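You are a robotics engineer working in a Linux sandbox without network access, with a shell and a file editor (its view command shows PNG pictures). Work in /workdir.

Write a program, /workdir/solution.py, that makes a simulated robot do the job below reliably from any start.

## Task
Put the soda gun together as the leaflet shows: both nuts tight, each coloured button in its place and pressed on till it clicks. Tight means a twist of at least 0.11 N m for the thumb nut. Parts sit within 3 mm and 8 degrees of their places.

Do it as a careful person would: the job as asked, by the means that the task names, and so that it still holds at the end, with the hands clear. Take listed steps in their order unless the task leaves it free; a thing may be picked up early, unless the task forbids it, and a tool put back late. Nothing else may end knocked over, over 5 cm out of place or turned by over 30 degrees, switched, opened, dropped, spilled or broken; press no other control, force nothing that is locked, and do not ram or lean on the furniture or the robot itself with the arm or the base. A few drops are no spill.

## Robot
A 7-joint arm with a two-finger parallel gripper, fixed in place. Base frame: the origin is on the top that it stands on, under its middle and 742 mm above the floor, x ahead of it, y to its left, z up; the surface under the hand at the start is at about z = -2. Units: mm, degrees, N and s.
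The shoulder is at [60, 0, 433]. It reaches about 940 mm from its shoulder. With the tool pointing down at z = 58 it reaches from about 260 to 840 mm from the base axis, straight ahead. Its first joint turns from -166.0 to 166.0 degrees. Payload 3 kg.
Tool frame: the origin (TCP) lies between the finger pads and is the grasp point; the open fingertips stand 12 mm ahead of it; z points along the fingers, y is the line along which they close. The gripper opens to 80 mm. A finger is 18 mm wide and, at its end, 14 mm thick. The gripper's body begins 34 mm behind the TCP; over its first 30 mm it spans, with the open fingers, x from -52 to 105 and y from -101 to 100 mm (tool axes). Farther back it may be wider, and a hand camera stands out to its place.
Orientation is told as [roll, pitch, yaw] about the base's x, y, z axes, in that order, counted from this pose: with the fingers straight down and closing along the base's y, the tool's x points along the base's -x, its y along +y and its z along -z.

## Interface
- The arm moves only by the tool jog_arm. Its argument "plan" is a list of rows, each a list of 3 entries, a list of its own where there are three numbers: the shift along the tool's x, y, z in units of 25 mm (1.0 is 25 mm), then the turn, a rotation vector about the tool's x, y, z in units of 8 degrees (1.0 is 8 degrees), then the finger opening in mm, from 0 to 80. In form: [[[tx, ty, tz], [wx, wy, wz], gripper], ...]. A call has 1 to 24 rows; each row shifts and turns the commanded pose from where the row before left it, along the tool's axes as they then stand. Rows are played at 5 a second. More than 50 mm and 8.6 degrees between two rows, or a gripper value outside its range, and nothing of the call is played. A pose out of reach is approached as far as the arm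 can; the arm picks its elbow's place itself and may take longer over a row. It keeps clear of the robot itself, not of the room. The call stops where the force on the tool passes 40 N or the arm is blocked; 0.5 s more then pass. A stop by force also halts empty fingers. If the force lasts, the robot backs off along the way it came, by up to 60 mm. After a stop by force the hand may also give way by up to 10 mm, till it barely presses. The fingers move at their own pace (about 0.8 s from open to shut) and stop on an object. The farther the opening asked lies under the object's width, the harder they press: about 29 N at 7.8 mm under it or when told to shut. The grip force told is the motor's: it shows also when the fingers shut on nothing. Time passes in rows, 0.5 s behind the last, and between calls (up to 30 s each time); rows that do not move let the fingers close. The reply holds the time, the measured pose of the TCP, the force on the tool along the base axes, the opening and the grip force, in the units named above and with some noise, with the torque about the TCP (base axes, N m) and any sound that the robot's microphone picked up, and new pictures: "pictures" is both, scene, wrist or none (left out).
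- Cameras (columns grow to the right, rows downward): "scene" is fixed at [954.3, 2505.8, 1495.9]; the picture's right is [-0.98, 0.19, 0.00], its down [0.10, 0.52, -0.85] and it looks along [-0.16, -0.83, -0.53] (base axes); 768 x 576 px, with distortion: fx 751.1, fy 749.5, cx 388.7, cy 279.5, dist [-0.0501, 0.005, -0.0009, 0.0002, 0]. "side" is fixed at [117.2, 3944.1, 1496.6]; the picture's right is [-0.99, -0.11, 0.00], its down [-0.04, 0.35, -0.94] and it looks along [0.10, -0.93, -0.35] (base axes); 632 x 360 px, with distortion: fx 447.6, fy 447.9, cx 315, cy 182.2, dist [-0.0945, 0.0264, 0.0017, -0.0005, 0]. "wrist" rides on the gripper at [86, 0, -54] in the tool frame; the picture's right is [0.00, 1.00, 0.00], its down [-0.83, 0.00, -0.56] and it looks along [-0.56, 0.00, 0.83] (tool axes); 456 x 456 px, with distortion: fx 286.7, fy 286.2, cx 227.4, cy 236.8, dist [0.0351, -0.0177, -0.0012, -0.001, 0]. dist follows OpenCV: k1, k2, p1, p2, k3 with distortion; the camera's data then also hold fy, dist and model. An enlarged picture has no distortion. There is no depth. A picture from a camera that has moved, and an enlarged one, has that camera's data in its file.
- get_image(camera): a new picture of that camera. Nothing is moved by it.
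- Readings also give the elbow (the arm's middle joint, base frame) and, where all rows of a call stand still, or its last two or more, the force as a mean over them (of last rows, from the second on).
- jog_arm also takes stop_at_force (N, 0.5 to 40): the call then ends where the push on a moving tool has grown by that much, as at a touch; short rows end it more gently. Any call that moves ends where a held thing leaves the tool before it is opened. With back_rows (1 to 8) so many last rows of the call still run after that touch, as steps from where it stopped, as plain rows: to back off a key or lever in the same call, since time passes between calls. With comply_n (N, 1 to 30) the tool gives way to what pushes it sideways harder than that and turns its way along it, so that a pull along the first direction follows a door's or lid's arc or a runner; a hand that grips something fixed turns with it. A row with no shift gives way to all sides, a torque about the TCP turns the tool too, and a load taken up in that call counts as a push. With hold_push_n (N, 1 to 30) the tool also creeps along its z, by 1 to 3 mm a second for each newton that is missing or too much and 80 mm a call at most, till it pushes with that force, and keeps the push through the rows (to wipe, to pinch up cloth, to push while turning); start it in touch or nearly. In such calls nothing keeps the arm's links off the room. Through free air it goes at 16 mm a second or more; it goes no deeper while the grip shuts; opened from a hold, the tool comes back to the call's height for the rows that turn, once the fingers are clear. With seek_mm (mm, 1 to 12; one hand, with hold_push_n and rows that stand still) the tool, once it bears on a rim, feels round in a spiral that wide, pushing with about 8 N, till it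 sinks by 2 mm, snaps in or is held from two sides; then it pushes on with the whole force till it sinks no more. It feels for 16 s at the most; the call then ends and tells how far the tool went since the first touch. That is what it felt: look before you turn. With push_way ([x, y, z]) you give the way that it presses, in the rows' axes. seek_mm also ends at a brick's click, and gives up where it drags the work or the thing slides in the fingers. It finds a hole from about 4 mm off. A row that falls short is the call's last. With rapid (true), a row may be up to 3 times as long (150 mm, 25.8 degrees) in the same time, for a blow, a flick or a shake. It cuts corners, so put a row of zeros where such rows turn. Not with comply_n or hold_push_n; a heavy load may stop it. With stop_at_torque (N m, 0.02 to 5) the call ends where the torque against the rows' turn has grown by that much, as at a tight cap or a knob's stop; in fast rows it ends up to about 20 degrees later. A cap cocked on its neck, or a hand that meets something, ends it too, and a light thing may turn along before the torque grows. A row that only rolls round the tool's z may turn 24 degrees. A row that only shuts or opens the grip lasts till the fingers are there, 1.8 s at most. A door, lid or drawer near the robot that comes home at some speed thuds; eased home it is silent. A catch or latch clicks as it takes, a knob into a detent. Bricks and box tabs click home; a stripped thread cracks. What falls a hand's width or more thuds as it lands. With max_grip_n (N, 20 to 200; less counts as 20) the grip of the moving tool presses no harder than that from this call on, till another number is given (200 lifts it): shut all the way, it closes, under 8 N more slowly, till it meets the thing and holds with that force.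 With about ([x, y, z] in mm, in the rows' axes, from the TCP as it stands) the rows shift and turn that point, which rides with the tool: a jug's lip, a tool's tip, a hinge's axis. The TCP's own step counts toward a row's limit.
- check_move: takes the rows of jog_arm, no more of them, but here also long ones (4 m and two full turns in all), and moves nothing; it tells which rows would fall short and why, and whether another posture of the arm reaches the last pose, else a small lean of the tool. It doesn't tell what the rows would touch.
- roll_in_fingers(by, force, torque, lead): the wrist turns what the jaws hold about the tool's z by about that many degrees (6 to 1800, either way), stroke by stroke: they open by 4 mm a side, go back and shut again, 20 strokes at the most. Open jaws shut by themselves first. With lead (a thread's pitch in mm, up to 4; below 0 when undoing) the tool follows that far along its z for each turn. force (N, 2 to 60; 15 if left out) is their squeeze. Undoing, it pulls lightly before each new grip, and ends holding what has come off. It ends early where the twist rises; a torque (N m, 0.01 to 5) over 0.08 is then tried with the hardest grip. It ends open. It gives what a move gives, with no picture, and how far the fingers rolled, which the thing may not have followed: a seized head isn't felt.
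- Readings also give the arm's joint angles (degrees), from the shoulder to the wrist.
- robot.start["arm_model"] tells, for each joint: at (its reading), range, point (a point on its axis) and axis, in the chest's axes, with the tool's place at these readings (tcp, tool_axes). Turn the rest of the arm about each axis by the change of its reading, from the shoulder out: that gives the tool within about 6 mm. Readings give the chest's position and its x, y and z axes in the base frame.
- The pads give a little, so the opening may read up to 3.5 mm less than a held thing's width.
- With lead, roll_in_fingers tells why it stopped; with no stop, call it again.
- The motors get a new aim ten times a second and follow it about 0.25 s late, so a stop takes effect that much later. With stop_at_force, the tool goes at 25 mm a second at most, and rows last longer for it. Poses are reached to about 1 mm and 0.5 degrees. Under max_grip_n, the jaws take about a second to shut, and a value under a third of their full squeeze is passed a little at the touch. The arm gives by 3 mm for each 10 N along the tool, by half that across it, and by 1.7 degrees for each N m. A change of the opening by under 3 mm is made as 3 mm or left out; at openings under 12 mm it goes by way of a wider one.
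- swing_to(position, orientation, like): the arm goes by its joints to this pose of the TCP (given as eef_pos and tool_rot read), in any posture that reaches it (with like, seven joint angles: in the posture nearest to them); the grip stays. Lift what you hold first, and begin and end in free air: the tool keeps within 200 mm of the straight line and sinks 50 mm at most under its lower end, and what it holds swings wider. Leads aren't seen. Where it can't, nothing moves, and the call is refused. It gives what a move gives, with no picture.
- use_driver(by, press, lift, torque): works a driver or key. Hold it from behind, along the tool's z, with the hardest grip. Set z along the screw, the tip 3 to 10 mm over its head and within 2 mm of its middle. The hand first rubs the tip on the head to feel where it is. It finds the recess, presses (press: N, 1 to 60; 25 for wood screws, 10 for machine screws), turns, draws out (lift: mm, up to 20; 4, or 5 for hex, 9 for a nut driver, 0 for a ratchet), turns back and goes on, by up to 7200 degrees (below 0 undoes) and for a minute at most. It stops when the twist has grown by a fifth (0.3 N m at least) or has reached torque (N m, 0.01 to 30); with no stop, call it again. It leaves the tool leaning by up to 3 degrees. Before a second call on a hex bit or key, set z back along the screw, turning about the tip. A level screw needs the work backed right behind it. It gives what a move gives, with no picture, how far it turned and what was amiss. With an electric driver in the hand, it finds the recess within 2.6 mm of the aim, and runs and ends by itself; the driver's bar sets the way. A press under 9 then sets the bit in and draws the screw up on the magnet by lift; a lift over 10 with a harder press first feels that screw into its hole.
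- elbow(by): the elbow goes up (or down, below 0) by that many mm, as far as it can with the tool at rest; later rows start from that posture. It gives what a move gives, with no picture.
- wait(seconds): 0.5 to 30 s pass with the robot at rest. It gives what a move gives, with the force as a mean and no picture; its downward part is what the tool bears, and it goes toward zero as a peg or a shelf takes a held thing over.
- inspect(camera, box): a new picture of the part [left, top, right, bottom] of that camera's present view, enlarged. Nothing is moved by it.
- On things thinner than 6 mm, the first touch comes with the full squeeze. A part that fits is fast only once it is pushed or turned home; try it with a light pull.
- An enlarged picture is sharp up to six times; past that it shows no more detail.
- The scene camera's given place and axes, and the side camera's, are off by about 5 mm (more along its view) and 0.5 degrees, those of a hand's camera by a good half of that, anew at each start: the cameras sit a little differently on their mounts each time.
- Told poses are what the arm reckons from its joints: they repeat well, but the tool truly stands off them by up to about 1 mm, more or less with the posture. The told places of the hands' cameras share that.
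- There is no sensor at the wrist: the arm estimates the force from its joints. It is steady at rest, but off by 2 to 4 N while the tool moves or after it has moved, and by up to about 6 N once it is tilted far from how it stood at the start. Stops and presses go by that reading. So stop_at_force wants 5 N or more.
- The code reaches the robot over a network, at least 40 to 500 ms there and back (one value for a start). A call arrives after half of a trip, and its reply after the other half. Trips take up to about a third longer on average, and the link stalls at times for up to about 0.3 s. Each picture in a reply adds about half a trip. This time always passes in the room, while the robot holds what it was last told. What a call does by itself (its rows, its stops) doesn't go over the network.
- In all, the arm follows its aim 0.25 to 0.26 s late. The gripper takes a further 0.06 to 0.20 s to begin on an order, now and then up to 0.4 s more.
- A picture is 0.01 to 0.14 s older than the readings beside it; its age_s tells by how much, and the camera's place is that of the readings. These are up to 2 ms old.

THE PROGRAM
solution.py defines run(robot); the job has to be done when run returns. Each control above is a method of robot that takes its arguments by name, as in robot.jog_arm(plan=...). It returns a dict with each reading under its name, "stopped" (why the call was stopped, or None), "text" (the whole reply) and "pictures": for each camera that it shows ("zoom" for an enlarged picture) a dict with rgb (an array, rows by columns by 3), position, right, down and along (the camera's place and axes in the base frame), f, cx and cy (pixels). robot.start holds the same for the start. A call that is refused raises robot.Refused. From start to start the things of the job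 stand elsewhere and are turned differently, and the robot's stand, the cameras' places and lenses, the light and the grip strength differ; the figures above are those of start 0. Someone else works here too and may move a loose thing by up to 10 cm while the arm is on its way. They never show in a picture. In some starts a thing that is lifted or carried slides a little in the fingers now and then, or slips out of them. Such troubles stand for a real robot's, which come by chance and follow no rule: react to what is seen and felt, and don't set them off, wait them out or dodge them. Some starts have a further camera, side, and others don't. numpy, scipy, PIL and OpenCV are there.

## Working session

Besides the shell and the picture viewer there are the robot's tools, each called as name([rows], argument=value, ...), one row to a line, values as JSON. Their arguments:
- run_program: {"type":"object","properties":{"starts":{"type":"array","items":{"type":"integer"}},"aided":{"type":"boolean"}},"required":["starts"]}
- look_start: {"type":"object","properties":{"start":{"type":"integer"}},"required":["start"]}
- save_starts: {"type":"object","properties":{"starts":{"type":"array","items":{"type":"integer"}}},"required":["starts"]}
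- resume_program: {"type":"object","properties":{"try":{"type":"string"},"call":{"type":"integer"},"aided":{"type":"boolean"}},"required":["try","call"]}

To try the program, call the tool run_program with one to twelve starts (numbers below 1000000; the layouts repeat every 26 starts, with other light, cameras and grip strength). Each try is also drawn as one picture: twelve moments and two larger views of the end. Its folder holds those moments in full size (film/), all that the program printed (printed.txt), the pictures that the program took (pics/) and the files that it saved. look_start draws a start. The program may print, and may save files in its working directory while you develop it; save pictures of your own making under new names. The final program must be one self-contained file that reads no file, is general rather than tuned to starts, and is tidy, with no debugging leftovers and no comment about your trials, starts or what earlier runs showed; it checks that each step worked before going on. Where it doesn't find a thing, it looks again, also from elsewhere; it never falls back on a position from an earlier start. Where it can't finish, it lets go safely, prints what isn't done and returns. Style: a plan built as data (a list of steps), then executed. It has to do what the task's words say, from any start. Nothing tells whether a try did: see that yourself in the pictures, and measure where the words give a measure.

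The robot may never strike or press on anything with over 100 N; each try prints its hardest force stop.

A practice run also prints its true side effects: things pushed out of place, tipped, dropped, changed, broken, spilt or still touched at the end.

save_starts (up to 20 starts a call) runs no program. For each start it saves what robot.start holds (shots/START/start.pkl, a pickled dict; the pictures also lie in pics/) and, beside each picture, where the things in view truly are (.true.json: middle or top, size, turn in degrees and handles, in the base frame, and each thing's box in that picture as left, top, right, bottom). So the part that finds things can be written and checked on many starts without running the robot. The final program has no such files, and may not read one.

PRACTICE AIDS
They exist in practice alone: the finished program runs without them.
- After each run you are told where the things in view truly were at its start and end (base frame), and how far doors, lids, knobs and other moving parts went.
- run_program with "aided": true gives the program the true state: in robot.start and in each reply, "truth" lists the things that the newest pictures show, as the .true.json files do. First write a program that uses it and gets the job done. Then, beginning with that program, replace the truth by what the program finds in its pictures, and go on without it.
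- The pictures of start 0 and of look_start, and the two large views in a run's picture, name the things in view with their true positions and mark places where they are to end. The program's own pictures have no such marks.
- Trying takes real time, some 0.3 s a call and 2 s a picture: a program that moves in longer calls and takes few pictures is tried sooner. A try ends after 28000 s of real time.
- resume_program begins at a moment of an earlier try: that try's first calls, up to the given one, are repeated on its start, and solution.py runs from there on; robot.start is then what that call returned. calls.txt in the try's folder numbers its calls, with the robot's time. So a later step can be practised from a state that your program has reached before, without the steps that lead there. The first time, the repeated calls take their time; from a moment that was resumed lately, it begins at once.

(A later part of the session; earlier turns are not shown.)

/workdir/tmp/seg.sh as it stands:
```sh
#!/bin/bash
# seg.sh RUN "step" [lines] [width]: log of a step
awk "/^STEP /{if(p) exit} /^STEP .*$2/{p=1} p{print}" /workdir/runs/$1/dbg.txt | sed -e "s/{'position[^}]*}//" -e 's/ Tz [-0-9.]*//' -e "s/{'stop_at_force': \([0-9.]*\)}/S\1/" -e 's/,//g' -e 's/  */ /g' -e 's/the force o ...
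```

```bash
cd /workdir && cat src/*.py > solution.py && python3 -m py_compile solution.py && wc -l solution.py && awk 'length>100' solution.py | wc -l; bash tmp/seg.sh 036_start222 "on the yellow" 60 200
```

```text
1809 solution.py
0
STEP put on the yellow button call 593 real 2235
> pick button+1 [-249.1 -141.8 -63.5] s0.58
 #594 1150.1 jog2 g80 [369.1 266.0 147.4] [0.1 -0.3 -14.1] F [-0.8 -0.5 -2.9] w 79.9 0.1 q [50 15 -7 153 9 11 47]
 #595 1155.0 swing_to [369.0 265.5 230.6] [-0.1 -0.1 -14.1] F [-0.3 0.0 -1.4] w 79.9 0.1 q [53 0 -13 155 0 25 55]
 #596 1158.5 swing_to [187.8 110.3 73.1] [-0.1 -14.9 -169.9] F [-0.9 -0.3 0.6] w 79.9 0.1 q [21 32 27 159 113 -6 102]
 #597 check would fall short: row 1 2 (row 1: the arm would meet the robot's body; short by 4.0 mm and 0.0 degrees; no clear posture reaches the last pose from here; it does with the tool turned by [1
 #598 1167.0 swing_to [183.2 109.7 72.8] [-0.2 -14.9 -179.9] F [0.2 0.5 0.1] w 79.9 0.0 q [22 31 24 160 119 -2 105]
 #599 check would fall short: row 1 2 (row 1: the arm would meet the robot's body; short by 5.0 mm and 0.0 degrees; no clear posture reaches the last pose from here; it does with the tool turned by [-
 #600 1171.6 swing_to [316.7 263.6 168.9] [22.0 6.1 6.4] F [-1.8 -0.6 -2.0] w 79.9 0.1 q [-5 12 50 158 67 12 -26]
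 #601 1175.4 swing_to [358.9 265.3 230.5] [0.0 -0.1 -169.9] F [-0.5 1.1 -1.4] w 79.9 0.0 q [-30 -4 73 156 10 25 -155]
 #602 1176.9 swing_to [315.6 182.9 148.9] [0.0 -11.2 -171.5] F [1.2 0.5 0.5] w 79.9 0.1 q [-20 12 47 163 -17 19 -144]
 #603 1178.5 swing_to [182.9 109.4 73.4] [0.0 -27.8 -169.9] F [-0.9 1.5 0.5] w 79.9 0.0 q [-11 30 22 169 -46 15 -131]
 #604 check every row is in reach
> look_again button+1 [-249.1 -141.8 -63.5] s0.58
 #606 pic 113 look_again
< look_again button+1 [-248.9 -141.8 -63.5] s0.69
 #607 1181.1 jog2 g34 [183.7 109.5 73.4] [0.1 -27.8 -170.0] F [-0.9 1.4 0.5] w 33.5 0.1 q [-11 30 22 169 -46 15 -131]
 #608 1183.8 jog2 g34 S12 [183.4 109.4 21.6] [0.1 -27.8 -170.0] F [-2.4 -0.7 1.3] w 33.5 0.0 q [2 42 8 161 -55 6 -124]
 #609 1185.0 jog3 g34 S12 [183.4 109.5 18.1] [0.1 -27.8 -170.0] F [-1.7 0.3 0.8] w 33.5 0.1 q [3 43 7 161 -55 6 -123]
 #610 1186.5 jog2 g0 [183.5 109.5 18.0] [0.3 -28.2 -170.0] F [-1.6 -0.3 0.5] w 15.1 25.0 q [2 43 8 161 -54 7 -124]
 #611 1188.3 jog6 g0 [184.1 109.3 73.4] [-0.3 -28.3 -169.8] F [-1.1 -0.5 -1.7] w 15.1 24.6 q [-13 30 23 169 -46 16 -132]
< pick held [8.4 0. 8. ] lean -28
 #612 1193.1 jog2 g0 S12 [206.4 123.5 119.3] [-0.1 -28.2 -170.0] F [-3.8 0.2 1.2] w 15.1 25.2 q [36 10 1 171 29 26 -181]
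INJECT drop at [206.4 123.5 119.3]
 #613 1194.3 jog2 g21.1 [205.6 123.1 119.1] [-0.1 -28.2 -170.0] F [-3.3 1.2 1.4] w 21.1 0.1 q [36 10 1 171 29 26 -181] heard: thud
 #614 1195.7 jog2 g0 [205.7 123.1 119.1] [-0.1 -28.2 -170.0] F [-3.3 1.2 1.3] w 0.0 19.5 q [36 10 1 171 29 26 -181]
PRINT put on the yellow button: injected drop
> recover
 #615 1196.7 jog2 g0 [205.7 123.1 119.1] [-0.1 -28.2 -170.0] F [-3.3 1.2 1.3] w 0.0 19.2 q [36 10 1 171 29 26 -181]
> examine button+1 [-225.7 -129.9 -60. ] s1.00
 #616 1198.2 jog2 g80 [205.7 123.1 119.0] [-0.1 -28.2 -170.0] F [-3.3 1.2 1.3] w 79.9 0.1 q [36 10 1 171 29 26 -181]
 #617 1199.7 swing_to [312.4 213.2 160.4] [-0.1 -28.4 -169.9] F [-2.6 1.5 1.0] w 79.9 0.2 q [36 12 0 150 17 44 -169]
 #618 1204.4 swing_to [311.6 213.3 160.4] [0.1 30.1 45.1] F [-1.2 -1.4 -1.0] w 79.9 0.0 q [43 13 -2 147 -1 48 -2]
 #619 1205.6 swing_to [233.8 148.1 93.8] [0.1 30.0 45.1] F [0.0 0.1 1.3] w 79.9 0.0 q [43 19 -1 162 -2 28 -1]
 #621 pic 114 examine
 #622 1207.7 swing_to [234.1 148.3 93.9] [0.1 30.1 45.1] F [0.0 0.2 1.3] w 79.9 0.0 q [43 19 -1 161 -2 28 -1]
 #624 pic 115 examine
< examine NOTHING
> sweep 
 #625 1211.0 swing_to [270.3 170.7 259.7] [-0.4 29.8 36.7] F [-1.3 -0.6 -0.2] w 79.9 0.2 q [41 -11 -2 158 0 63 1]
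 #626 1212.7 swing_to [223.2 132.2 429.8] [-0.1 29.8 30.2] F [-0.8 0.1 -2.1] w 79.9 0.0 q [35 -42 0 154 3 97 5]
 #628 pic 116 sweep
 #629 1216.0 swing_to [304.7 27.8 403.0] [23.1 13.3 53.1] F [-3.0 1.1 0.1] w 79.9 0.1 q [1 -36 1 154 5 87 -49]
 #630 1217.9 swing_to [316.0 -88.7 378.0] [23.4 -7.0 65.2] F [0.4 5.5 -2.0] w 79.9 0.0 q [-26 -31 3 155 8 80 -94] stops so far: 1 the hardest at 40 N stopped: the force on the tool passed its limit at
PRINT put on the yellow button: the force on the tool passed its limit at 40 N (the readings are from after the stop); the commanded pose is now the measured one
> recover
 #631 1218.9 jog2 g80 [316.0 -88.6 378.0] [23.4 -7.0 65.3] F [-0.3 1.6 -0.3] w 79.9 0.1 q [-26 -31 2 155 8 80 -94] stops so far: 1 the hardest at 40 N
> sweep 
 #632 REFUSED swing_to it found no way there; nothing moved
 #633 1220.1 swing_to [315.5 -87.7 377.6] [11.6 -7.6 66.7] F [-1.8 0.6 -1.9] w 79.9 0.0 q [-24 -41 1 162 8 70 -95] stops so far: 1 the hardest at 40 N
 #634 REFUSED swing_to it found no way there; nothing moved
 #635 REFUSED swing_to it found no way there; nothing moved
 #636 REFUSED swing_to it found no way there; nothing moved
 #637 1221.5 swing_to [372.2 -107.3 377.7] [0.2 -7.6 68.3] F [-0.1 -0.2 -2.9] w 79.9 0.0 q [-23 -36 1 160 9 55 -96] stops so far: 1 the hardest at 40 N
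 #638 1223.3 swing_to [395.9 94.4 339.0] [0.9 -5.9 134.9] F [0.3 -1.2 -1.7] w 79.9 0.1 q [13 -25 0 158 6 50 -125] stops so far: 1 the hardest at 40 N
 #639 1225.2 swing_to [289.8 280.4 294.3] [1.6 -6.8 -158.0] F [0.8 -0.5 -1.7] w 79.9 0.1 q [49 -15 0 156 2 45 -154] stops so far: 1 the hardest at 40 N
 #640 1226.9 swing_to [85.0 368.9 244.8] [0.0 -9.9 -89.9] F [-0.7 -1.2 -1.1] w 79.9 0.0 q [83 -4 3 154 0 39 -183] stops so far: 1 the hardest at 40 N
 #642 pic 117 sweep
 #643 1231.1 swing_to [250.9 267.3 269.5] [19.7 -0.6 142.1] F [-2.7 1.3 0.5] w 79.9 0.0 q [52 -10 1 154 1 55 -89] stops so far: 1 the hardest at 40 N
 #644 1234.3 swing_to [320.1 115.5 300.1] [0.1 29.8 14.9] F [-1.1 1.9 -0.3] w 79.9 0.0 q [20 -15 1 154 4 70 4] stops so far: 1 the hardest at 40 N
```

```bash
cd /workdir && cat src/10_head.py src/20_geometry.py src/30_camera.py src/40_arm.py
```

```text
"""Puts the soda gun together as its leaflet shows: valves, button plate, thumb nuts, buttons.

Everything is found with the hand camera, by laying the known shapes on the edges in its pictures.
Units are mm, degrees and N. A pose of the hand is [x, y, z, yaw, tilt]; the tilt is a turn about
the line along which the fingers close, and raises the camera where it is positive.
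The gun's frame lies on its top, amid the six bores: x points to the nozzle, y to the label.
"""
import heapq
from contextlib import suppress
from dataclasses import dataclass, replace
from functools import lru_cache
from itertools import combinations, product

import cv2
import numpy as np
from numpy.lib.stride_tricks import sliding_window_view
from numpy.linalg import norm
from scipy.optimize import least_squares, linear_sum_assignment
from scipy.spatial.transform import Rotation

# ---------------------------------------------------------------- geometry

X, Y, Z = np.eye(3)
FINGERS_DOWN = np.diag([-1.0, 1.0, -1.0])


class Trouble(Exception):
    """Something did not go as planned; the step may be tried again."""


class NoWay(Trouble):
    """No clear path was found; the hand is still in free air."""


def turn(vector):
    return Rotation.from_rotvec(vector, degrees=True).as_matrix()


def unit(vectors):
    return vectors / np.maximum(norm(vectors, axis=-1, keepdims=True), 1e-9)


def wrap(angle, low=-180.0):
    return (angle - low) % 360 + low


def bearing(vector):
    return np.degrees(np.arctan2(vector[..., 1], vector[..., 0]))


def heading(angle):
    angle = np.radians(angle)
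    return np.stack([np.cos(angle), np.sin(angle), np.zeros_like(angle)], -1)


def hand_axes(yaw, tilt):
    return turn(np.multiply.outer(yaw, Z)) @ FINGERS_DOWN @ turn(np.multiply.outer(tilt, Y))


def shifted(poses, shift):
    return np.concatenate([poses[..., :3] + shift, poses[..., 3:]], -1)


def stations(stops, spacing):
    """The stops, with rows put between them so that no value changes by more than its spacing."""
    return np.concatenate([np.linspace(one, other, int(np.abs((other - one) / spacing).max()) + 2)
                           for one, other in zip(stops, stops[1:])])


@dataclass
class Frame:
    """An upright frame."""
    origin: np.ndarray
    yaw: float

    def along(self, vectors):
        return np.asarray(vectors, float) @ turn(self.yaw * Z).T

    def at(self, points):
        return self.origin + self.along(points)

    def local(self, points):
        return (points - self.origin) @ turn(self.yaw * Z)

    def edges(self, edges):
        return self.at(edges[0]), self.along(edges[1])

    def solids(self, solids):
        return [solid.moved(self.origin, turn(self.yaw * Z)) for solid in solids]


@dataclass
class Solid:
    """A box; a radius rounds the edges along its z, as far as to make it a cylinder."""
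    middle: np.ndarray
    axes: np.ndarray
    half: np.ndarray
    radius: float = 0.0

    def moved(self, place, axes):
        return Solid(place + axes @ self.middle, axes @ self.axes, self.half, self.radius)

    def skin(self, spacing=np.inf):
        """Points on its faces; without a spacing, its corners."""
        ticks = [np.linspace(-half, half, int(2 * half / spacing) + 2) for half in self.half]
        points = np.array(list(product(*ticks)))
        return self.middle + points[(np.abs(points) == self.half).any(1)] @ self.axes.T

    def distance(self, points):
        x, y, z = np.moveaxis(np.abs((points - self.middle) @ self.axes) - self.half, -1, 0)
        return beyond(beyond(x + self.radius, y + self.radius) - self.radius, z)


def beyond(one, other):
    """The distance from a corner, given the distances from its two faces."""
    return np.where((one > 0) & (other > 0), np.sqrt(one ** 2 + other ** 2), np.maximum(one, other))


def box(*spans):
    low, high = np.sort(np.array(spans, float)).T
    return Solid((low + high) / 2, np.eye(3), (high - low) / 2)


def axes_about(axis, toward=(0.6, 0.7, 0.4)):
    """Axes with z along the axis, and x leaning toward the other direction."""
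    across = unit(np.cross(axis, np.add(toward, (1e-3, 2e-3, 0))))
    return np.stack([np.cross(across, axis), across, axis], 1)


def rod(start, end, radius):
    start, end = np.array(start, float), np.array(end, float)
    half = np.array([radius, radius, norm(end - start) / 2])
    return Solid((start + end) / 2, axes_about(unit(end - start)), half, radius)


def clearance(points, solids, enough=100.0):
    """How far each point is from the nearest solid, but no more than enough."""
    cloud = points.reshape(-1, 3)
    low, high = cloud.min(0), cloud.max(0)
    gaps = np.full(points.shape[:-1], enough)
    for solid in solids:
        if norm(solid.middle - solid.middle.clip(low, high)) < norm(solid.half) + enough:
            gaps = np.minimum(gaps, solid.distance(points))
    return gaps


def choices(*ranges):
    """Every combination of the values, as one array for each range."""
    return np.array(list(product(*ranges)), float).T


def circle(centre, radius, count=24):
    """Edges are pairs of points and tangents; these run counterclockwise."""
    angles = np.arange(count) * 360 / count
    return centre + radius * heading(angles), heading(angles + 90)


def line(start, end, count=16):
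    start, end = np.array(start, float), np.array(end, float)
    shares = (np.arange(count)[:, None] + 0.5) / count
    return start + shares * (end - start), np.tile(unit(end - start), (count, 1))


def joined(edges):
    return tuple(np.concatenate(column) for column in zip(*edges))


def rectangle(left, right, near, far, z=0.0, count=16):
    corners = [(left, near, z), (right, near, z), (right, far, z), (left, far, z)]
    return joined([line(corners[i - 1], corners[i], count) for i in range(4)])


# ---------------------------------------------------------------- pictures

CAMERA_PLACE = np.array([86.0, 0.0, -54.0])
CAMERA_AXES = np.array([[0.0, 1.0, 0.0], [-0.827, 0.0, -0.562], [-0.562, 0.0, 0.827]]).T


class Shot:
    """An enlarged picture of the hand camera. mount: how that camera is off (shift, turn)."""

    def __init__(self, picture, mount):
        self.rgb = picture["rgb"].astype(np.float32)
        self.tone = cv2.GaussianBlur(self.rgb, (0, 0), 0.8)
        self.size = self.rgb.shape[0]
        self.focal = picture["f"]
        self.middle = np.array([picture["cx"], picture["cy"]])
        self.told_eye = np.array(picture["position"], float)
        self.told_axes = np.stack([picture[key] for key in ("right", "down", "along")], 1)
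        self.open = np.pad(np.ones((self.size - 6,) * 2, np.uint8), 3)
        self.remount(mount)

    def remount(self, mount):
        self.eye = self.told_eye + self.told_axes @ mount[:3]
        self.axes = self.told_axes @ turn(mount[3:])

    def pixels(self, points):
        seen = (points - self.eye) @ self.axes
        return self.middle + self.focal * seen[..., :2] / np.maximum(seen[..., 2:], 1.0)

    def scale(self, point):
        """Pixels for each mm at that point."""
        return self.focal / max((point - self.eye) @ self.axes[:, 2], 1.0)

    def hide(self, solids):
        """Rules out the parts of the picture that these solids cover."""
        for solid in solids:
            corners = solid.skin()
            if ((corners - self.eye) @ self.axes[:, 2]).max() > 0:
                hull = cv2.convexHull(self.pixels(corners).round().astype(np.int32))
                cv2.fillConvexPoly(self.open, hull, 0)
        return self

    def shows(self, points):
        return sample(self.open, self.pixels(points), cv2.INTER_NEAREST) > 0

    def on_level(self, pixels, z):
        rays = np.c_[(pixels - self.middle) / self.focal, np.ones(len(pixels))] @ self.axes.T
        return self.eye + rays * (z - self.eye[2]) / rays[:, 2:]

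    def colours(self, points):
        return sample(self.tone, self.pixels(points))

    def across(self, points, tangents):
        """Where edges lie in the picture, and their normals there (outward on a circle)."""
        pixels = self.pixels(points)
        ahead = unit(self.pixels(points + 0.05 * tangents) - pixels)
        return pixels, np.stack([-ahead[..., 1], ahead[..., 0]], -1)

    def snap(self, points, tangents, reach, polarity=0):
        """The strongest picture edge within reach pixels of each point: place, normal, contrast."""
        pixels, normals = self.across(points, tangents)
        offsets = np.arange(-np.ceil(reach) - 0.5, np.ceil(reach) + 0.6, 0.25)
        profile = sample(self.tone, pixels[:, None] + offsets[:, None] * normals[:, None],
                         cv2.INTER_CUBIC)
        steps, offsets = profile[:, 4:] - profile[:, :-4], offsets[2:-2]
        contrast = polarity * steps.sum(2) / 1.7 if polarity else norm(steps, axis=2)
        best = contrast.argmax(1)
        peak = (best > 0) & (best < len(offsets) - 1) & self.shows(points)
        return pixels + offsets[best, None] * normals, normals, contrast.max(1).clip(0) * peak


def sample(image, pixels, method=cv2.INTER_LINEAR):
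    flat = pixels.reshape(-1, 2).astype(np.float32)
    rows = np.resize(flat, (len(flat) // 1024 + 1, 1024, 2))
    values = cv2.remap(image, rows, None, method, borderMode=cv2.BORDER_REPLICATE)
    return values.reshape(-1, *image.shape[2:])[:len(flat)].reshape(
        *pixels.shape[:-1], *image.shape[2:])


def fit(model, guess, shots, reaches, slack, polarity=0):
    """Lays model(values, shot) -> edges on the pictures.

    reaches: how far to look for an edge in each round (mm). slack: how far each value may be
    expected from the guess. Gives the values and the share of the edges that the pictures bear out.
    """
    guess = values = np.array(guess, float)

    def gaps(trial, targets):
        return np.concatenate(
            [((shot.pixels(model(trial, shot)[0]) - place) * normal).sum(1) / scale
             for shot, (place, normal, scale) in zip(shots, targets)])

    for reach in reaches:
        targets, weights, shown = [], [], []
        for shot in shots:
            points, tangents = model(values, shot)
            scale = shot.scale(points.mean(0))
            place, normal, contrast = shot.snap(points, tangents, max(reach * scale, 2), polarity)
            targets.append((place, normal, max(reach * scale / 3, 0.7)))
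            weights.append(np.clip((contrast - 1.5) / 4, 0, 1))
            shown.append(shot.shows(points))
        weight = np.concatenate(weights)

        def residuals(trial):
            gap = gaps(trial, targets)
            return np.r_[weight * gap / np.sqrt(1 + gap ** 2 / 2), (trial - guess) / slack]

        values = least_squares(residuals, values, x_scale=slack, max_nfev=15).x
    close = np.abs(gaps(values, targets)) < 1.5
    return values, (weight * close).sum() / max(np.concatenate(shown).sum(), 1)


# ---------------------------------------------------------------- the arm

SHOULDER = np.array([60.0, 0.0, 433.0])
UPPER_ARM, FOREARM = 326.6, 392.8
LEVERS = np.array([1, 1, 1, 0.7, 0.4, 0.4, 0.15])  # how much each joint moves the hand
STAND = [box((-205, 140), (-135, 210), (78, 100)), rod((0, 0, 0), (0, 0, 80), 105),
         box((-90, 135), (-92, 92), (100, 200)), rod((60, 0, 200), (60, 0, 350), 70)]
PALM = [box((-19, 19), (-101, 101), (-60, -34)), box((-24, 24), (-101, 101), (-100, -60)),
        box((-52, -19), (-16, 16), (-86, -50)), box((73, 108), (-14, 14), (-88, -52)),
        box((24, 73), (-14, 14), (-108, -72))]


def fingers(opening):
    """Pads and shanks in the tool's frame."""
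    return [box((-half, half), side * (opening / 2 + np.array(across)), along) for side in (-1, 1)
            for half, across, along in ((9, (0, 14), (-6, 12)), (10, (3, 20), (-17, -6)),
                                        (10.5, (6, 26), (-34, -17)))]


def poses_for(target, point, yaw, tilt):
    """The poses that bring a point, given in the tool's frame, to the target."""
    place = target - np.einsum("...ij,...j", hand_axes(yaw, tilt), point)
    return np.concatenate([place, np.stack([yaw, tilt], -1)], -1)


def view_poses(target, distance, yaw, tilt):
    """The poses that have the target in the middle of the camera's view."""
    in_view = CAMERA_PLACE + np.multiply.outer(distance, CAMERA_AXES[:, 2])
    return poses_for(target, in_view, yaw, tilt)


def eyes_at(poses):
    return poses[:, :3] + hand_axes(poses[:, 3], poses[:, 4]) @ CAMERA_PLACE


def strain(poses):
    """Roughly how awkward each pose is for the arm; infinite where it is surely out of reach."""
    pointing = hand_axes(poses[:, 3], poses[:, 4])[..., 2]
    flange = poses[:, :3] - 207 * pointing - SHOULDER
    outward, side = heading(bearing(flange)), heading(bearing(flange) + 90)
    wrist = flange + 88 * unit(np.cross(side, pointing))
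    span = norm(wrist, axis=1)

    def pitch(vectors):
        return np.degrees(np.arctan2((vectors * outward).sum(1), -vectors[:, 2]))

    cosine = (span ** 2 + FOREARM ** 2 - UPPER_ARM ** 2) / (2 * span * FOREARM)
    fold = np.arccos(cosine.clip(-1, 1))
    bend = pitch(wrist) - np.degrees(fold) - 12 - pitch(pointing)
    twist = wrap(poses[:, 3] - bearing(flange), -132)
    lean = np.degrees(np.arcsin((pointing * side).sum(1)))
    costs = sum(np.interp(value, limits, (3, 0, 0, 3), 8, 8) for value, limits in (
        (span, (245, 310, 670, 714)), (bend, (-26, -10, 150, 170)), (lean, (-53, -5, 5, 53)),
        (twist, (-100, -70, 165, 195)), ((wrist * outward).sum(1), (150, 200, 800, 900))))
    return np.where(span < 730, costs.clip(0, 10), np.inf)


class Linkage:
    """The arm's joints, as the robot describes them. Postures are rows of joint angles."""

    def __init__(self, start):
        self.model = {key: np.array(value, float) for key, value in start["arm_model"].items()}
        self.chest = np.array(start["chest position"], float)
        self.low, self.high = (self.model["range"] + [4, -4]).T

    def frames(self, postures):
        """The tool's place and axes, and a point and the direction of each joint's axis."""
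        model, shift, pivots, hinges = self.model, self.chest, [], []
        axes = np.tile(np.eye(3), (len(postures), 1, 1))
        turns = (postures - model["at"]).T
        for angles, point, axis in zip(turns, model["point"], unit(model["axis"])):
            pivots.append(shift + axes @ point)
            hinges.append(axes @ axis)
            axes = axes @ turn(np.outer(angles, axis))
            shift = pivots[-1] - axes @ point
        return (shift + axes @ model["tcp"], axes @ model["tool_axes"].T,
                np.stack(pivots, 1), np.stack(hinges, 1))

    def solve(self, pose, postures):
        """The postures that reach the pose, as far as they are found from the given ones."""
        goal = hand_axes(*pose[3:])
        for _ in range(30 if len(postures) else 0):
            place, axes, pivots, hinges = self.frames(postures)
            spin = Rotation.from_matrix(goal @ axes.transpose(0, 2, 1)).as_rotvec()
            miss = np.c_[(pose[:3] - place) / 300, spin]
            there = norm(miss, axis=1) < 1e-3
            slopes = np.concatenate([np.cross(hinges, place[:, None] - pivots) / 300, hinges], 2)
            slopes[(postures <= self.low) | (postures >= self.high)] *= 0.2
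            damped = slopes.transpose(0, 2, 1) @ slopes + 1e-3 * np.eye(6)
            steps = np.degrees(slopes @ np.linalg.solve(damped, miss[..., None]))[..., 0]
            steps /= np.maximum(np.abs(steps).max(1, keepdims=True) / 25, 1)
            postures = (postures + steps).clip(self.low, self.high)
            if there.all():
                break
        return postures[there] if len(postures) else postures

    def postures_for(self, pose):
        """Postures that reach the pose, with the elbow and the wrist turned in various ways."""
        way = bearing(pose[:3] - 207 * hand_axes(*pose[3:])[:, 2] - SHOULDER)
        seeds = [[way - elbow, 30, elbow, 125, wrist, 30,
                  wrap(way - pose[3] - wrist, self.low[6] - 15)]
                 for elbow, wrist in product((0, -35, 35), (0, -80, 80, -155, 155))]
        return self.solve(pose, np.clip(seeds, self.low, self.high))

    def discomfort(self, postures):
        cramp = (12 - np.minimum(postures - self.low, self.high - postures)).clip(0).sum(1)
        return np.abs(postures[:, 2]) + np.abs(postures[:, 4]) / 2 + 5 * cramp


class Arm:
    """Moves the hand along straight lines, and keeps its readings."""

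    def __init__(self, robot):
        self.robot = robot
        self.lens = robot.start["pictures"]["wrist"]
        self.linkage = Linkage(robot.start)
        self.mount = np.zeros(6)
        self.heard = ""
        self.note(robot.start)
        self.opening = float(np.clip(self.width, 0, 80))

    def note(self, reply, aim=None):
        """Keeps a reply's readings. aim: where the call was to end, if nothing stopped it."""
        self.reply = reply
        self.place = np.array(reply["eef_pos"], float)
        self.axes = Rotation.from_euler("xyz", reply["tool_rot"], degrees=True).as_matrix()
        self.axes = self.axes @ FINGERS_DOWN
        self.joints = np.array(reply["joint angles"], float)
        self.width = reply["width"]
        self.heard += "".join(row for row in reply["text"].splitlines() if row.startswith("heard"))
        self.aim_place, self.aim_axes = aim or (self.place, self.axes)

    @property
    def pose(self):
        tilt = np.degrees(np.arctan2(self.axes[2, 0], -self.axes[2, 2]))
        return np.r_[self.place, bearing(self.axes[:, 1]) - 90, tilt]

    def rows(self, poses, step, swing=7.5):
        """The rows that lead through the poses, by at most step mm and swing degrees each."""
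        rows, place, axes = [], self.aim_place, self.aim_axes
        start = np.r_[place, self.pose[3:]]
        for end in poses:
            end = np.r_[end[:3], wrap(end[3], start[3] - 180), end[4]]
            change = end - start
            count = int(max(norm(change[:3]) / step, norm(change[3:]) / swing)) + 1
            for pose in np.linspace(start, end, count + 1)[1:]:
                new_axes = hand_axes(*pose[3:])
                spin = Rotation.from_matrix(axes.T @ new_axes).as_rotvec(degrees=True)
                spin *= min(1, (swing + 1) / max(norm(spin), 1e-9))
                rows.append([((pose[:3] - place) @ axes / 25).tolist(), (spin / 8).tolist(),
                             self.opening])
                place, axes = pose[:3], axes @ turn(spin)
            start = end
        return rows

    def can_follow(self, poses):
        """Whether the robot itself finds that it can go through the poses from here."""
        return "every row is in reach" in self.robot.check_move(plan=self.rows(poses, 35))["text"]

    def go(self, *poses, step=35.0, **guards):
        """Goes through the poses; tells whether it got to the last without a stop."""
        rows = self.rows(poses, step)
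        for first in range(0, len(rows), 24):
            reply = self.robot.jog_arm(plan=rows[first:first + 24], **guards)
            if reply["stopped"] or "out of reach" in reply["text"]:
                self.note(reply)
                return False
            self.note(reply, (poses[-1][:3], hand_axes(*poses[-1][3:])))
        return True

    def move(self, *poses, **options):
        """Goes through free air, and learns from the miss where the arm's own aim lies."""
        if not self.go(*poses, **options):
            raise Trouble(self.reply["stopped"] or "a pose was out of reach")
        miss = Rotation.from_matrix(self.axes @ self.aim_axes.T).as_rotvec(degrees=True)
        self.aim_place = self.aim_place + 0.4 * (self.place - self.aim_place)
        self.aim_axes = turn(0.4 * miss) @ self.aim_axes

    def swing(self, goal):
        """Goes to these joint angles in nearly straight legs; tells whether the robot would."""
        for longest in (50, 12):
            legs = int(np.abs((goal - self.joints) * LEVERS).max() / longest) + 1
            with suppress(self.robot.Refused):
                for joints in np.linspace(self.joints, goal, legs + 1)[1:]:
                    self.swing_leg(joints)
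                return True
        return False

    def swing_leg(self, joints):
        (place,), (axes,), _, _ = self.linkage.frames(joints[None])
        angles = Rotation.from_matrix(axes @ FINGERS_DOWN).as_euler("xyz", degrees=True)
        reply = self.robot.swing_to(position=place.tolist(), orientation=angles.tolist(),
                                    like=joints.tolist())
        self.note(reply, None if reply["stopped"] else (place, axes))
        if reply["stopped"]:
            raise Trouble(reply["stopped"])

    def hold_still(self, count, **options):
        reply = self.robot.jog_arm(plan=[[[0, 0, 0], [0, 0, 0], self.opening]] * count, **options)
        self.note(reply, None if options or reply["stopped"] else (self.aim_place, self.aim_axes))

    def grip(self, opening):
        self.opening = float(opening)
        self.hold_still(2)

    def twist(self, angle):
        """Turns the hand about its own axis; clockwise from above if the angle is positive."""
        count = int(abs(angle) / 15) + 1
        row = [[0, 0, 0], [0, 0, angle / count / 8], self.opening]
        self.note(self.robot.jog_arm(plan=[row] * count))
        if self.reply["stopped"]:
            raise Trouble(self.reply["stopped"])

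    def roll(self, **options):
        """Turns what is between the fingers; tells whether that ended at the torque asked for."""
        self.note(self.robot.roll_in_fingers(**options))
        self.opening = float(np.clip(self.width, 0, 80))
        return "torque asked" in (self.reply["stopped"] or "")

    def shoot(self, point=None, radius=None):
        """A picture of what lies within radius of the point, or of the whole view."""
        size = self.lens["rgb"].shape[0]
        middle, half = np.full(2, size / 2), size / 2
        if point is not None:
            seen = ((point - self.place) @ self.axes - CAMERA_PLACE) @ CAMERA_AXES - self.mount[:3]
            scale = self.lens["f"] / max(seen[2], 1.0)
            half = np.clip(radius * scale, size / 12, size / 2)
            middle = [self.lens["cx"], self.lens["cy"]] + scale * seen[:2]
            middle = middle.clip(half, size - half)
        area = np.round(np.r_[middle - half, middle + half]).astype(int).tolist()
        self.note(self.robot.wait(seconds=0.5), (self.aim_place, self.aim_axes))
        shot = Shot(self.robot.inspect(camera="wrist", box=area)["pictures"]["zoom"], self.mount)
        return shot.hide([solid.moved(self.place, self.axes) for solid in fingers(self.width + 2)])
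```

```bash
cd /workdir && cat src/50_gun.py src/60_parts.py
```

```text
# ---------------------------------------------------------------- finding the gun

GUN_HEIGHT = 70.0
BORES = np.array([[x, y, 0.0] for y in (-13, 13) for x in (27, 0, -27)])
STUDS = np.array([[56.0, 0.0, 0.0], [-56.0, 0.0, 0.0]])
BORE_EDGES = joined([circle(bore, 6.75) for bore in BORES])
LABEL_DOTS = np.array([[x, y, 3 - GUN_HEIGHT] for y in (41, 63) for x in (35, 0, -35)])
BASE_PLATE = box((-170, 100), (-45, 81), (-GUN_HEIGHT, 3 - GUN_HEIGHT))
HOSE = [(-160, 0, -15), (-188, -1, -17), (-200, -18, -21), (-205, -60, -30), (-205, -108, -29),
        (-205, -126, -42), (-205, -128, -70)]
GUN_HEAD = box((-68, 68), (-26, 26), (-29, 0))
GUN_BODY = [GUN_HEAD, rod((-150, 0, -15), (-68, 0, -15), 18),
            box((68, 90), (-17, 17), (-42, 0)), box((90, 106), (-11, 11), (-54, -16)),
            box((-119, -111), (-24, 24), (-67, 3)), box((-126, -104), (-22, 22), (-67, -25)),
            box((-60, 60), (-15, 15), (-67, -29)),
            *(rod(start, end, 9) for start, end in zip(HOSE, HOSE[1:]))]
GUN_FITTINGS = [BASE_PLATE, rod(HOSE[-1], HOSE[-1] + 5 * Z, 16),
                *(rod(stud, stud + 15 * Z, 2.5) for stud in STUDS)]


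def spot_gun(shot, level):
    """The gun's frame, but for half a turn, from six black spots on a dark face; or None."""
    grey = shot.tone.mean(2)
    bore = 13.5 * shot.focal / (shot.eye[2] - level)
    reach = int(round(0.8 * bore))
    ring = cv2.circle(np.zeros((2 * reach + 1,) * 2, np.uint8), (reach, reach), reach, 1)
    darker = cv2.GaussianBlur(grey, (0, 0), bore / 8) < 0.7 * cv2.erode(grey, ring)
    middles = cv2.connectedComponentsWithStats(darker.astype(np.uint8))[3][1:]
    spots = shot.on_level(middles, level)
    found = []
    for one, other in combinations(spots, 2):
        size = norm(one - other) / 26
        if abs(size - 1) < 0.15:
            frame = Frame((one + other) / 2, bearing(one - other) + 90)
            gaps = norm(frame.at(size * BORES)[:, None] - spots, axis=2)
            shade = shot.colours(frame.at([[x, 0, 0] for x in (-40, -13, 13, 40)])).mean()
            if gaps.min(1).max() < 4 and shade < 105:
                six = spots[gaps.argmin(1)]
                found.append((shade, Frame(six.mean(0), bearing(BORES[:, 0] @ six))))
    return min(found, key=lambda entry: entry[0])[1] if found else None


def label_contrast(shot, gun):
    """How much brighter the label's dots are than the black between them."""
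    between = [[x, y, LABEL_DOTS[0, 2]] for y in (41, 63) for x in (-49, -17, 17, 49)]
    return (np.median(shot.colours(gun.at(LABEL_DOTS)).max(1))
            - np.median(shot.colours(gun.at(between)).max(1)))


def fit_mount(shots, gun):
    """The camera's mount and the gun's frame that fit pictures of the bores from all sides."""
    def bores(values, shot):
        shot.remount(values[:6])
        return Frame(values[6:9], values[9]).edges(BORE_EDGES)

    sightings = []
    for shot in shots:
        seen = spot_gun(shot, gun.origin[2])
        if seen:
            seen.yaw = gun.yaw + wrap(2 * (seen.yaw - gun.yaw)) / 2
            values, _ = fit(lambda v, _: Frame(v[:3], v[3]).edges(BORE_EDGES),
                            np.r_[seen.origin, seen.yaw], [shot], (3, 1), [10, 10, 10, 3], 1)
            sightings.append((shot, shot.pixels(Frame(values[:3], values[3]).at(BORE_EDGES[0]))))
    if len(sightings) < 4:
        raise Trouble("the bores were not seen from enough sides")
    guess = np.r_[np.zeros(6), gun.origin, gun.yaw]
    slack = np.array([3, 3, 4, 0.3, 0.3, 0.3, 20, 20, 20, 5])
    rough = least_squares(lambda v: np.concatenate(
        [(shot.pixels(bores(v, shot)[0]) - pixels).ravel() / 10 for shot, pixels in sightings]
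        + [(v - guess) / slack]), guess, x_scale=slack).x
    values, support = fit(bores, rough, [shot for shot, _ in sightings], (2, 1.5), slack, 1)
    if support < 0.6:
        raise Trouble("the pictures of the gun do not agree")
    return values[:6], Frame(values[6:9], values[9])


# ---------------------------------------------------------------- the parts


@dataclass(frozen=True)
class Turned:
    """A round kind of part.

    profile: (height, radius) from foot to head. rims: such circles that show inside the outline.
    holds: where it can be gripped, as (from height, to height, width); the best comes first.
    leans: by how much its head may be raised when it lies on its side.
    """
    name: str
    count: int
    profile: tuple
    rims: tuple
    holds: tuple
    leans: tuple = (0,)

    @property
    def height(self):
        return self.profile[-1][0]

    @property
    def radius(self):
        return max(radius for _, radius in self.profile)

    @property
    def barrels(self):
        spans = zip(self.profile, self.profile[1:])
        return [(low, high, radius) for (low, radius), (high, _) in spans if high - low > 4]

    @property
    def solids(self):
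        foot = -self.height / 2 * Z
        return [rod(foot, foot + min(high + 2.5, self.height) * Z, radius)
                for _, high, radius in self.barrels]

    @lru_cache(maxsize=None)
    def outline(self, slant):
        """The edges that show from slant degrees off the axis, toward x."""
        heights, radii = np.array(self.profile).T
        view = turn(slant * Y) @ Z

        def blocked(points, way):
            rays = points[:, None] + np.geomspace(0.2, 40, 40)[:, None] * way
            within = np.interp(rays[..., 2], heights, radii, 0, 0) - norm(rays[..., :2], axis=2)
            return (within > 0.02).any(1)

        edges = []
        for height, radius in sorted({*self.profile, *self.rims}):
            points, tangents = circle(height * Z, radius, 4 * round(radius))
            shown = ~blocked(points, -view) | ((height, radius) in self.rims)
            edges.append((points[shown], tangents[shown]))
        for (low, high, radius), side in product(self.barrels, (-Y, Y)):
            count = round((high - low) * view[0] / 1.6)
            edges.append(line(radius * side + low * Z, radius * side + high * Z, count))
        points, tangents = joined(edges)
        shown = ~blocked(points, view)
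        return points[shown] - self.height / 2 * Z, tangents[shown]

    def edges(self, view):
        points, tangents = self.outline(2 * round(np.degrees(np.arccos(view[2].clip(-1, 1))) / 2))
        x, y = unit(view[:2] + 1e-6)
        spin = np.array([[x, y, 0], [-y, x, 0], [0, 0, 1]])
        return points @ spin, tangents @ spin


class Plate:
    name, count, height, radius = "button plate", 1, 6, 73
    holds = ((-1.3, 6, 52),)
    solids = [box((-68, 68), (-26, 26), (-3, 3))]
    face = joined([*(circle(bore + 3 * Z, 5.6, 14) for bore in BORES),
                   *(circle(stud + 3 * Z, 3.3, 8) for stud in STUDS),
                   rectangle(-68, 68, -26, 26, 3, 8)])

    def edges(self, view):
        return self.face


VALVE = Turned("valve", 6, ((0, 5), (1.4, 6.5), (17.4, 6.5), (17.5, 5), (33.5, 5), (36, 3.5)),
               ((36, 3.5), (17.4, 6.5), (13.3, 6.5), (5.3, 6.5), (0, 5)),
               ((17.4, 36, 10), (25, 36, 10), (0.5, 17.4, 13)))
NUT = Turned("thumb nut", 2,
             ((0, 7.55), (2, 7.55), (2.9, 5.3), (7, 5.3), (8.6, 9.3), (18, 9.3), (19, 8.55)),
             ((19, 8.55), (7, 5.3), (2, 7.55), (0, 7.55), (0, 3.7)),
             ((8, 19, 19), (11.5, 19, 19)), (0, 14.5))
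BUTTON = Turned("button", 6, ((0, 8), (11.8, 8), (13, 6.85)),
                ((13, 6.85), (0, 8), (0, 5.8)), ((0.5, 13, 16), (5.5, 7.5, 16)))
PLATE = Plate()
PLATE_REST = [box(along, (-half, half), (-20, -7))
              for along, half in (((-54, -37), 36), ((-37, 37), 7), ((37, 54), 36))]
# The height of the plate's middle and its lean: on the table, on its rest, or partly on both.
PLATE_LEANS = ((3, 0 * X), (17, 0 * X), (11, 16 * X), (15, 27 * X), (12, 7 * Y))
KINDS = (VALVE, PLATE, NUT, BUTTON)


@dataclass(eq=False)
class Part:
    """Its z runs from foot to head.

    score: how well the pictures bear it out. sunk: the height up to which it is hidden.
    """
    kind: object
    middle: np.ndarray
    axes: np.ndarray
    score: float = 0.0
    colour: np.ndarray = None
    sunk: float = -1.0

    @property
    def axis(self):
        return self.axes[:, 2]

    @property
    def stance(self):
        """1 if it stands, 0 if it lies on its side, -1 if it stands on its head."""
        return round(self.axis[2])

    @property
    def solids(self):
        return [solid.moved(self.middle, self.axes) for solid in self.kind.solids]

    @property
    def skin(self):
        return np.concatenate([solid.skin(8) for solid in self.solids])

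    def at(self, height):
        return self.middle + (height - self.kind.height / 2) * self.axis

    def keeps_off(self, solids):
        return clearance(self.at(self.kind.height * np.array([[0.25], [0.75]])), solids).min() > 1

    def moved(self, place, axes):
        return replace(self, middle=place + axes @ self.middle, axes=axes @ self.axes)

    def relative_to(self, place, axes):
        return self.moved(-place @ axes, axes.T)

    def nudged(self, change):
        return replace(self, middle=self.middle + change[:3], axes=turn(change[3:]) @ self.axes)

    def edges(self, eye, like=None):
        """The edges that show from the eye; like: a nearby pose that decides which those are."""
        like = like or self
        points, tangents = self.kind.edges(unit(eye - like.middle) @ like.axes)
        shown = points[:, 2] > self.sunk - self.kind.height / 2
        return self.middle + points[shown] @ self.axes.T, tangents[shown] @ self.axes.T


def standing(kind, foot, yaw=0.0):
    return Part(kind, foot + kind.height / 2 * Z, turn(yaw * Z))


def rests(kind):
    """The ways in which a part of that kind can rest on the origin."""
    if kind is PLATE:
        return [Part(kind, height * Z, turn(yaw * Z) @ turn(lean))
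                for height, lean in PLATE_LEANS for yaw in range(0, 360 if lean.any() else 180, 4)]
    upright = standing(kind, np.zeros(3))
    lying = [Part(kind, kind.radius * Z, turn(yaw * Z) @ turn((90 - lean) * Y))
             for lean in kind.leans for yaw in range(0, 360, 10)]
    return [upright, replace(upright, axes=turn(180 * X)), *lying]


# ---------------------------------------------------------------- finding things on the table

ASKEW = np.diag([2, 2, 1, 2, 2, 6.0])[[0, 1, 5, 2, 3, 4]]
ON_TABLE = ASKEW[:4]
FAINT, FAIR, GOOD, CERTAIN = 0.24, 0.3, 0.36, 0.48  # scores


def edge_field(image):
    """The edges as complex numbers: the angle is twice the edge's, the size 1 on a clear edge."""
    tone = np.log(image.clip(0) + 40)
    slopes = (cv2.Scharr(tone, -1, 0, 1) - 1j * cv2.Scharr(tone, -1, 1, 0)) / 32
    nearby = cv2.dilate((np.abs(slopes) ** 2).sum(2), np.ones((3, 3)))
    return (slopes ** 2).sum(2) / (nearby + 0.035 ** 2)


def flattened(shot, grid):
    """The picture as it falls on a level grid of points."""
    blur = 0.45 * norm(grid[0, 1] - grid[0, 0]) * shot.scale(grid.mean((0, 1)))
    tone = cv2.GaussianBlur(shot.rgb, (0, 0), np.clip(blur, 0.4, 8))
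    return sample(tone, shot.pixels(grid), cv2.INTER_CUBIC)


def level_grid(frame, xs, ys, z):
    return frame.at(np.stack(np.broadcast_arrays(xs, ys[:, None], z), -1))


def spot_parts(shots, area, half, shapes, bench):
    """Where the shapes may rest within half (x, y) of the area's origin; the likeliest first."""
    lift, rim, taken = 10.0, 76, bench.taken(shapes[0].kind)
    cell = int(np.clip(min(shot.eye[2] - area.origin[2] for shot in shots) / 9, 20, 40))
    counts = np.ceil(2 * np.array(half) / cell).astype(int)
    xs, ys = (np.arange(-rim, count * cell + rim) - count * cell // 2 for count in counts)
    grid = level_grid(area, xs, ys, lift)
    views = [(area.local(shot.eye), edge_field(flattened(shot, grid)), shot.shows(grid))
             for shot in shots]
    busy = np.any([(np.abs(field) > 0.6) & shown for _, field, shown in views], 0)
    views = [(eye, sliding_window_view(field * shown, (cell, cell)),
              sliding_window_view(shown, (cell, cell))) for eye, field, shown in views]

    def agreement(shape, column, row, rise):
        agreed, seen = 0, 0.3
        for eye, field, shown in views:
            eye = eye - [xs[column + cell // 2], ys[row + cell // 2], rise]
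            points, tangents = shape.edges(eye)
            rays = np.stack([points, points + 0.1 * tangents]) - eye
            here, ahead = (eye + rays * (lift - rise - eye[2]) / rays[..., 2:]) @ [1, 1j, 0]
            at = (row + here.imag.round().astype(int).clip(-rim, rim),
                  column + here.real.round().astype(int).clip(-rim, rim))
            expected = np.exp(-2j * np.angle(ahead - here)).astype(np.complex64)
            agreed += np.einsum("i,ijk", expected, field[at]).real / len(here)
            seen += shown[at].sum(0, np.uint8) / len(here)
        return agreed / seen

    found = []
    for column, row in product(*(rim + cell * np.arange(count) for count in counts)):
        places = grid[row:row + cell:4, column:column + cell:4]
        places = places[clearance(places, taken) > shapes[0].kind.radius / 4]
        if busy[row - 8:row + cell + 8, column - 8:column + cell + 8].sum() < 15:
            continue
        for rise in {rise for rise in bench.floor(places) - area.origin[2] if rise > -lift}:
            scores = np.array([agreement(shape, column, row, rise) for shape in shapes])
            best = scores.max(0)
            for y, x in np.argwhere((best > 0.18) & (best == cv2.dilate(best, np.ones((11, 11))))):
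                shape = replace(shapes[scores[:, y, x].argmax()], score=best[y, x])
                place = area.at([xs[column + x], ys[row + y], rise])
                found.append(shape.moved(place, turn(area.yaw * Z)))
    return sorted((part for part in found if part.keeps_off(taken)), key=lambda part: -part.score)


def slide(part, shot, slack=1.5, normal=None):
    """The part, moved by up to slack mm to where the picture bears it out best.

    It is moved in the plane with that normal, or else across the line of sight.
    """
    points, tangents = part.edges(shot.eye)
    pixels, normals = shot.across(points, tangents)
    step, reach = shot.scale(part.middle) / 2, round(2 * slack)
    corner = pixels.min(0) - step * (reach + 2)
    cells = ((pixels - corner) / step).round().astype(int).clip(0, 600)
    grid = corner + step * np.stack(np.meshgrid(*map(np.arange, cells.max(0) + reach + 3)), -1)
    tone = cv2.GaussianBlur(shot.rgb, (0, 0), max(0.45 * step, 0.5))
    field = edge_field(sample(tone, grid, cv2.INTER_CUBIC))
    windows = sliding_window_view(field, (2 * reach + 1,) * 2)
    around = windows[cells[:, 1] - reach, cells[:, 0] - reach]
    shown = shot.shows(points)
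    scores = np.tensordot(shown * (normals @ [1j, 1]) ** 2, around, 1).real
    row, column = np.unravel_index(scores.argmax(), scores.shape)
    ray = unit(part.middle - shot.eye)
    shift = shot.axes[:, :2] @ [column - reach, row - reach] / 2
    normal = ray if normal is None else normal
    return replace(part, middle=part.middle + shift - ray * (normal @ shift) / (normal @ ray),
                   score=scores.max() / max(shown.sum(), 0.6 * len(points)))


def likeliest(parts):
    return max(parts, key=lambda part: part.score)


def refine(part, shots, freedom, reaches=(1.5, 0.7, 0.4)):
    """The part, laid closely on the pictures.

    freedom: rows of (shift, turn); each is a way in which the part may be off, by a likely amount.
    """
    values, _ = fit(lambda v, shot: part.nudged(v @ freedom).edges(shot.eye, part),
                    np.zeros(len(freedom)), shots, reaches, np.ones(len(freedom)))
    part = part.nudged(values @ freedom)
    weights = [min(0.5 + shot.shows(part.edges(shot.eye)[0]).mean(), 1) for shot in shots]
    total = sum(slide(part, shot).score for shot in shots)
    return replace(part, score=total / max(sum(weights), 1))


def recognise(shots, area, half, kinds, bench):
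    """The parts of these kinds that seem to rest in the area, besides those that are known."""
    found = [refine(guess, shots, ASKEW if kind is PLATE else ON_TABLE, (2, 1)) for kind in kinds
             for guess in spot_parts(shots, area, half, rests(kind), bench)[:10]]
    return sorted(found, key=lambda part: -part.score)


def colour_round(centre, radius, shots):
    return np.median([shot.colours(circle(centre, radius)[0]) for shot in shots], (0, 1))


def right_way_up(button, shots):
    """A button that stands on one end; on its head if it shows a dark socket in a bright ring."""
    socket, ring = (colour_round(button.middle + BUTTON.height / 2 * Z, radius, shots).sum()
                    for radius in (2.5, 6.6))
    return refine(replace(button, axes=turn(180 * X * (socket < 0.7 * ring))), shots, ON_TABLE)


def tint(colour):
    """A colour without its brightness."""
    return np.divide(colour, np.sum(colour, -1, keepdims=True) + 1e-6)


def hue(colour):
    """The same, as a way from grey: of length 1 for strong colours, and shorter for pale ones."""
    way = tint(colour) - 1 / 3
    return way / norm(way, axis=-1, keepdims=True).clip(0.2)


def spot_leaflet(shots, table):
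    """Solids round the leaflet and what is kept beside it, from where wood meets paper."""
    xs, ys = np.arange(-450, 450, 1.5), np.arange(-440, -110, 1.5)
    grid = level_grid(table, xs, ys, 0)
    shown = [shot.shows(grid) for shot in shots]
    colours = sum(flattened(shot, grid).clip(1) * (seen[..., None] + 1e-3)
                  for shot, seen in zip(shots, shown))
    hue_steps = norm(tint(colours[4:]) - tint(colours[:-4]), axis=2)
    border = np.pad(np.tanh(hue_steps / 0.06), ((2, 2), (0, 0))) * np.any(shown, 0)
    lines = []
    for angle in np.arange(-25, 25, 0.25):
        slope = np.round(xs * np.tan(np.radians(angle)) / 1.5).astype(int)
        rows = np.arange(len(ys))[:, None] + slope
        total = np.cumsum(border[rows.clip(0, len(ys) - 1), np.arange(len(xs))] - 0.35, 1)
        for count in range(240, 330, 3):
            runs = total[:, count:] - total[:, :-count]
            row, first = np.unravel_index(runs.argmax(), runs.shape)
            lines.append((runs.max(), ys[row], angle, xs[first], xs[first + count]))
    score, y, angle, first, last = max(lines)
    if score < 0:
        raise Trouble("the leaflet was not found")
    ends = np.array([first - 15, last + 15]) / np.cos(np.radians(angle))
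    sheet = box(ends, (-200, 0), (-20, 320)).moved(np.zeros(3), turn(18 * X))
    foot = Frame(table.at([0, y, 0]), table.yaw + angle)
    return foot.solids([sheet, box(ends, (-230, -100), (0, 305)),
                        box((last, 700), (-230, -50), (0, 120))])


def spot_rack(shots, table):
    """The valve stand, a broad blue patch, as a list of one solid, or of none."""
    grid = level_grid(table, np.arange(104, 460, 2), np.arange(-180, 220, 2), 14)
    votes = 0
    for shot in shots:
        red, _, blue = np.moveaxis(shot.colours(grid), -1, 0)
        votes = votes + shot.shows(grid) * np.sign(blue - 1.33 * red)
    patches = (votes > 0).astype(np.uint8)
    for change, size in ((cv2.MORPH_CLOSE, 11), (cv2.MORPH_OPEN, 33)):
        disc = cv2.getStructuringElement(cv2.MORPH_ELLIPSE, (size, size))
        patches = cv2.morphologyEx(patches, change, disc)
    outlines = cv2.findContours(patches, cv2.RETR_EXTERNAL, cv2.CHAIN_APPROX_SIMPLE)[0]
    return [Solid(grid[round(y), round(x)] - 7 * Z, turn((table.yaw + angle) * Z),
                  np.array([*size, 5]) + 2)
            for (x, y), size, angle in map(cv2.minAreaRect, outlines)]
```

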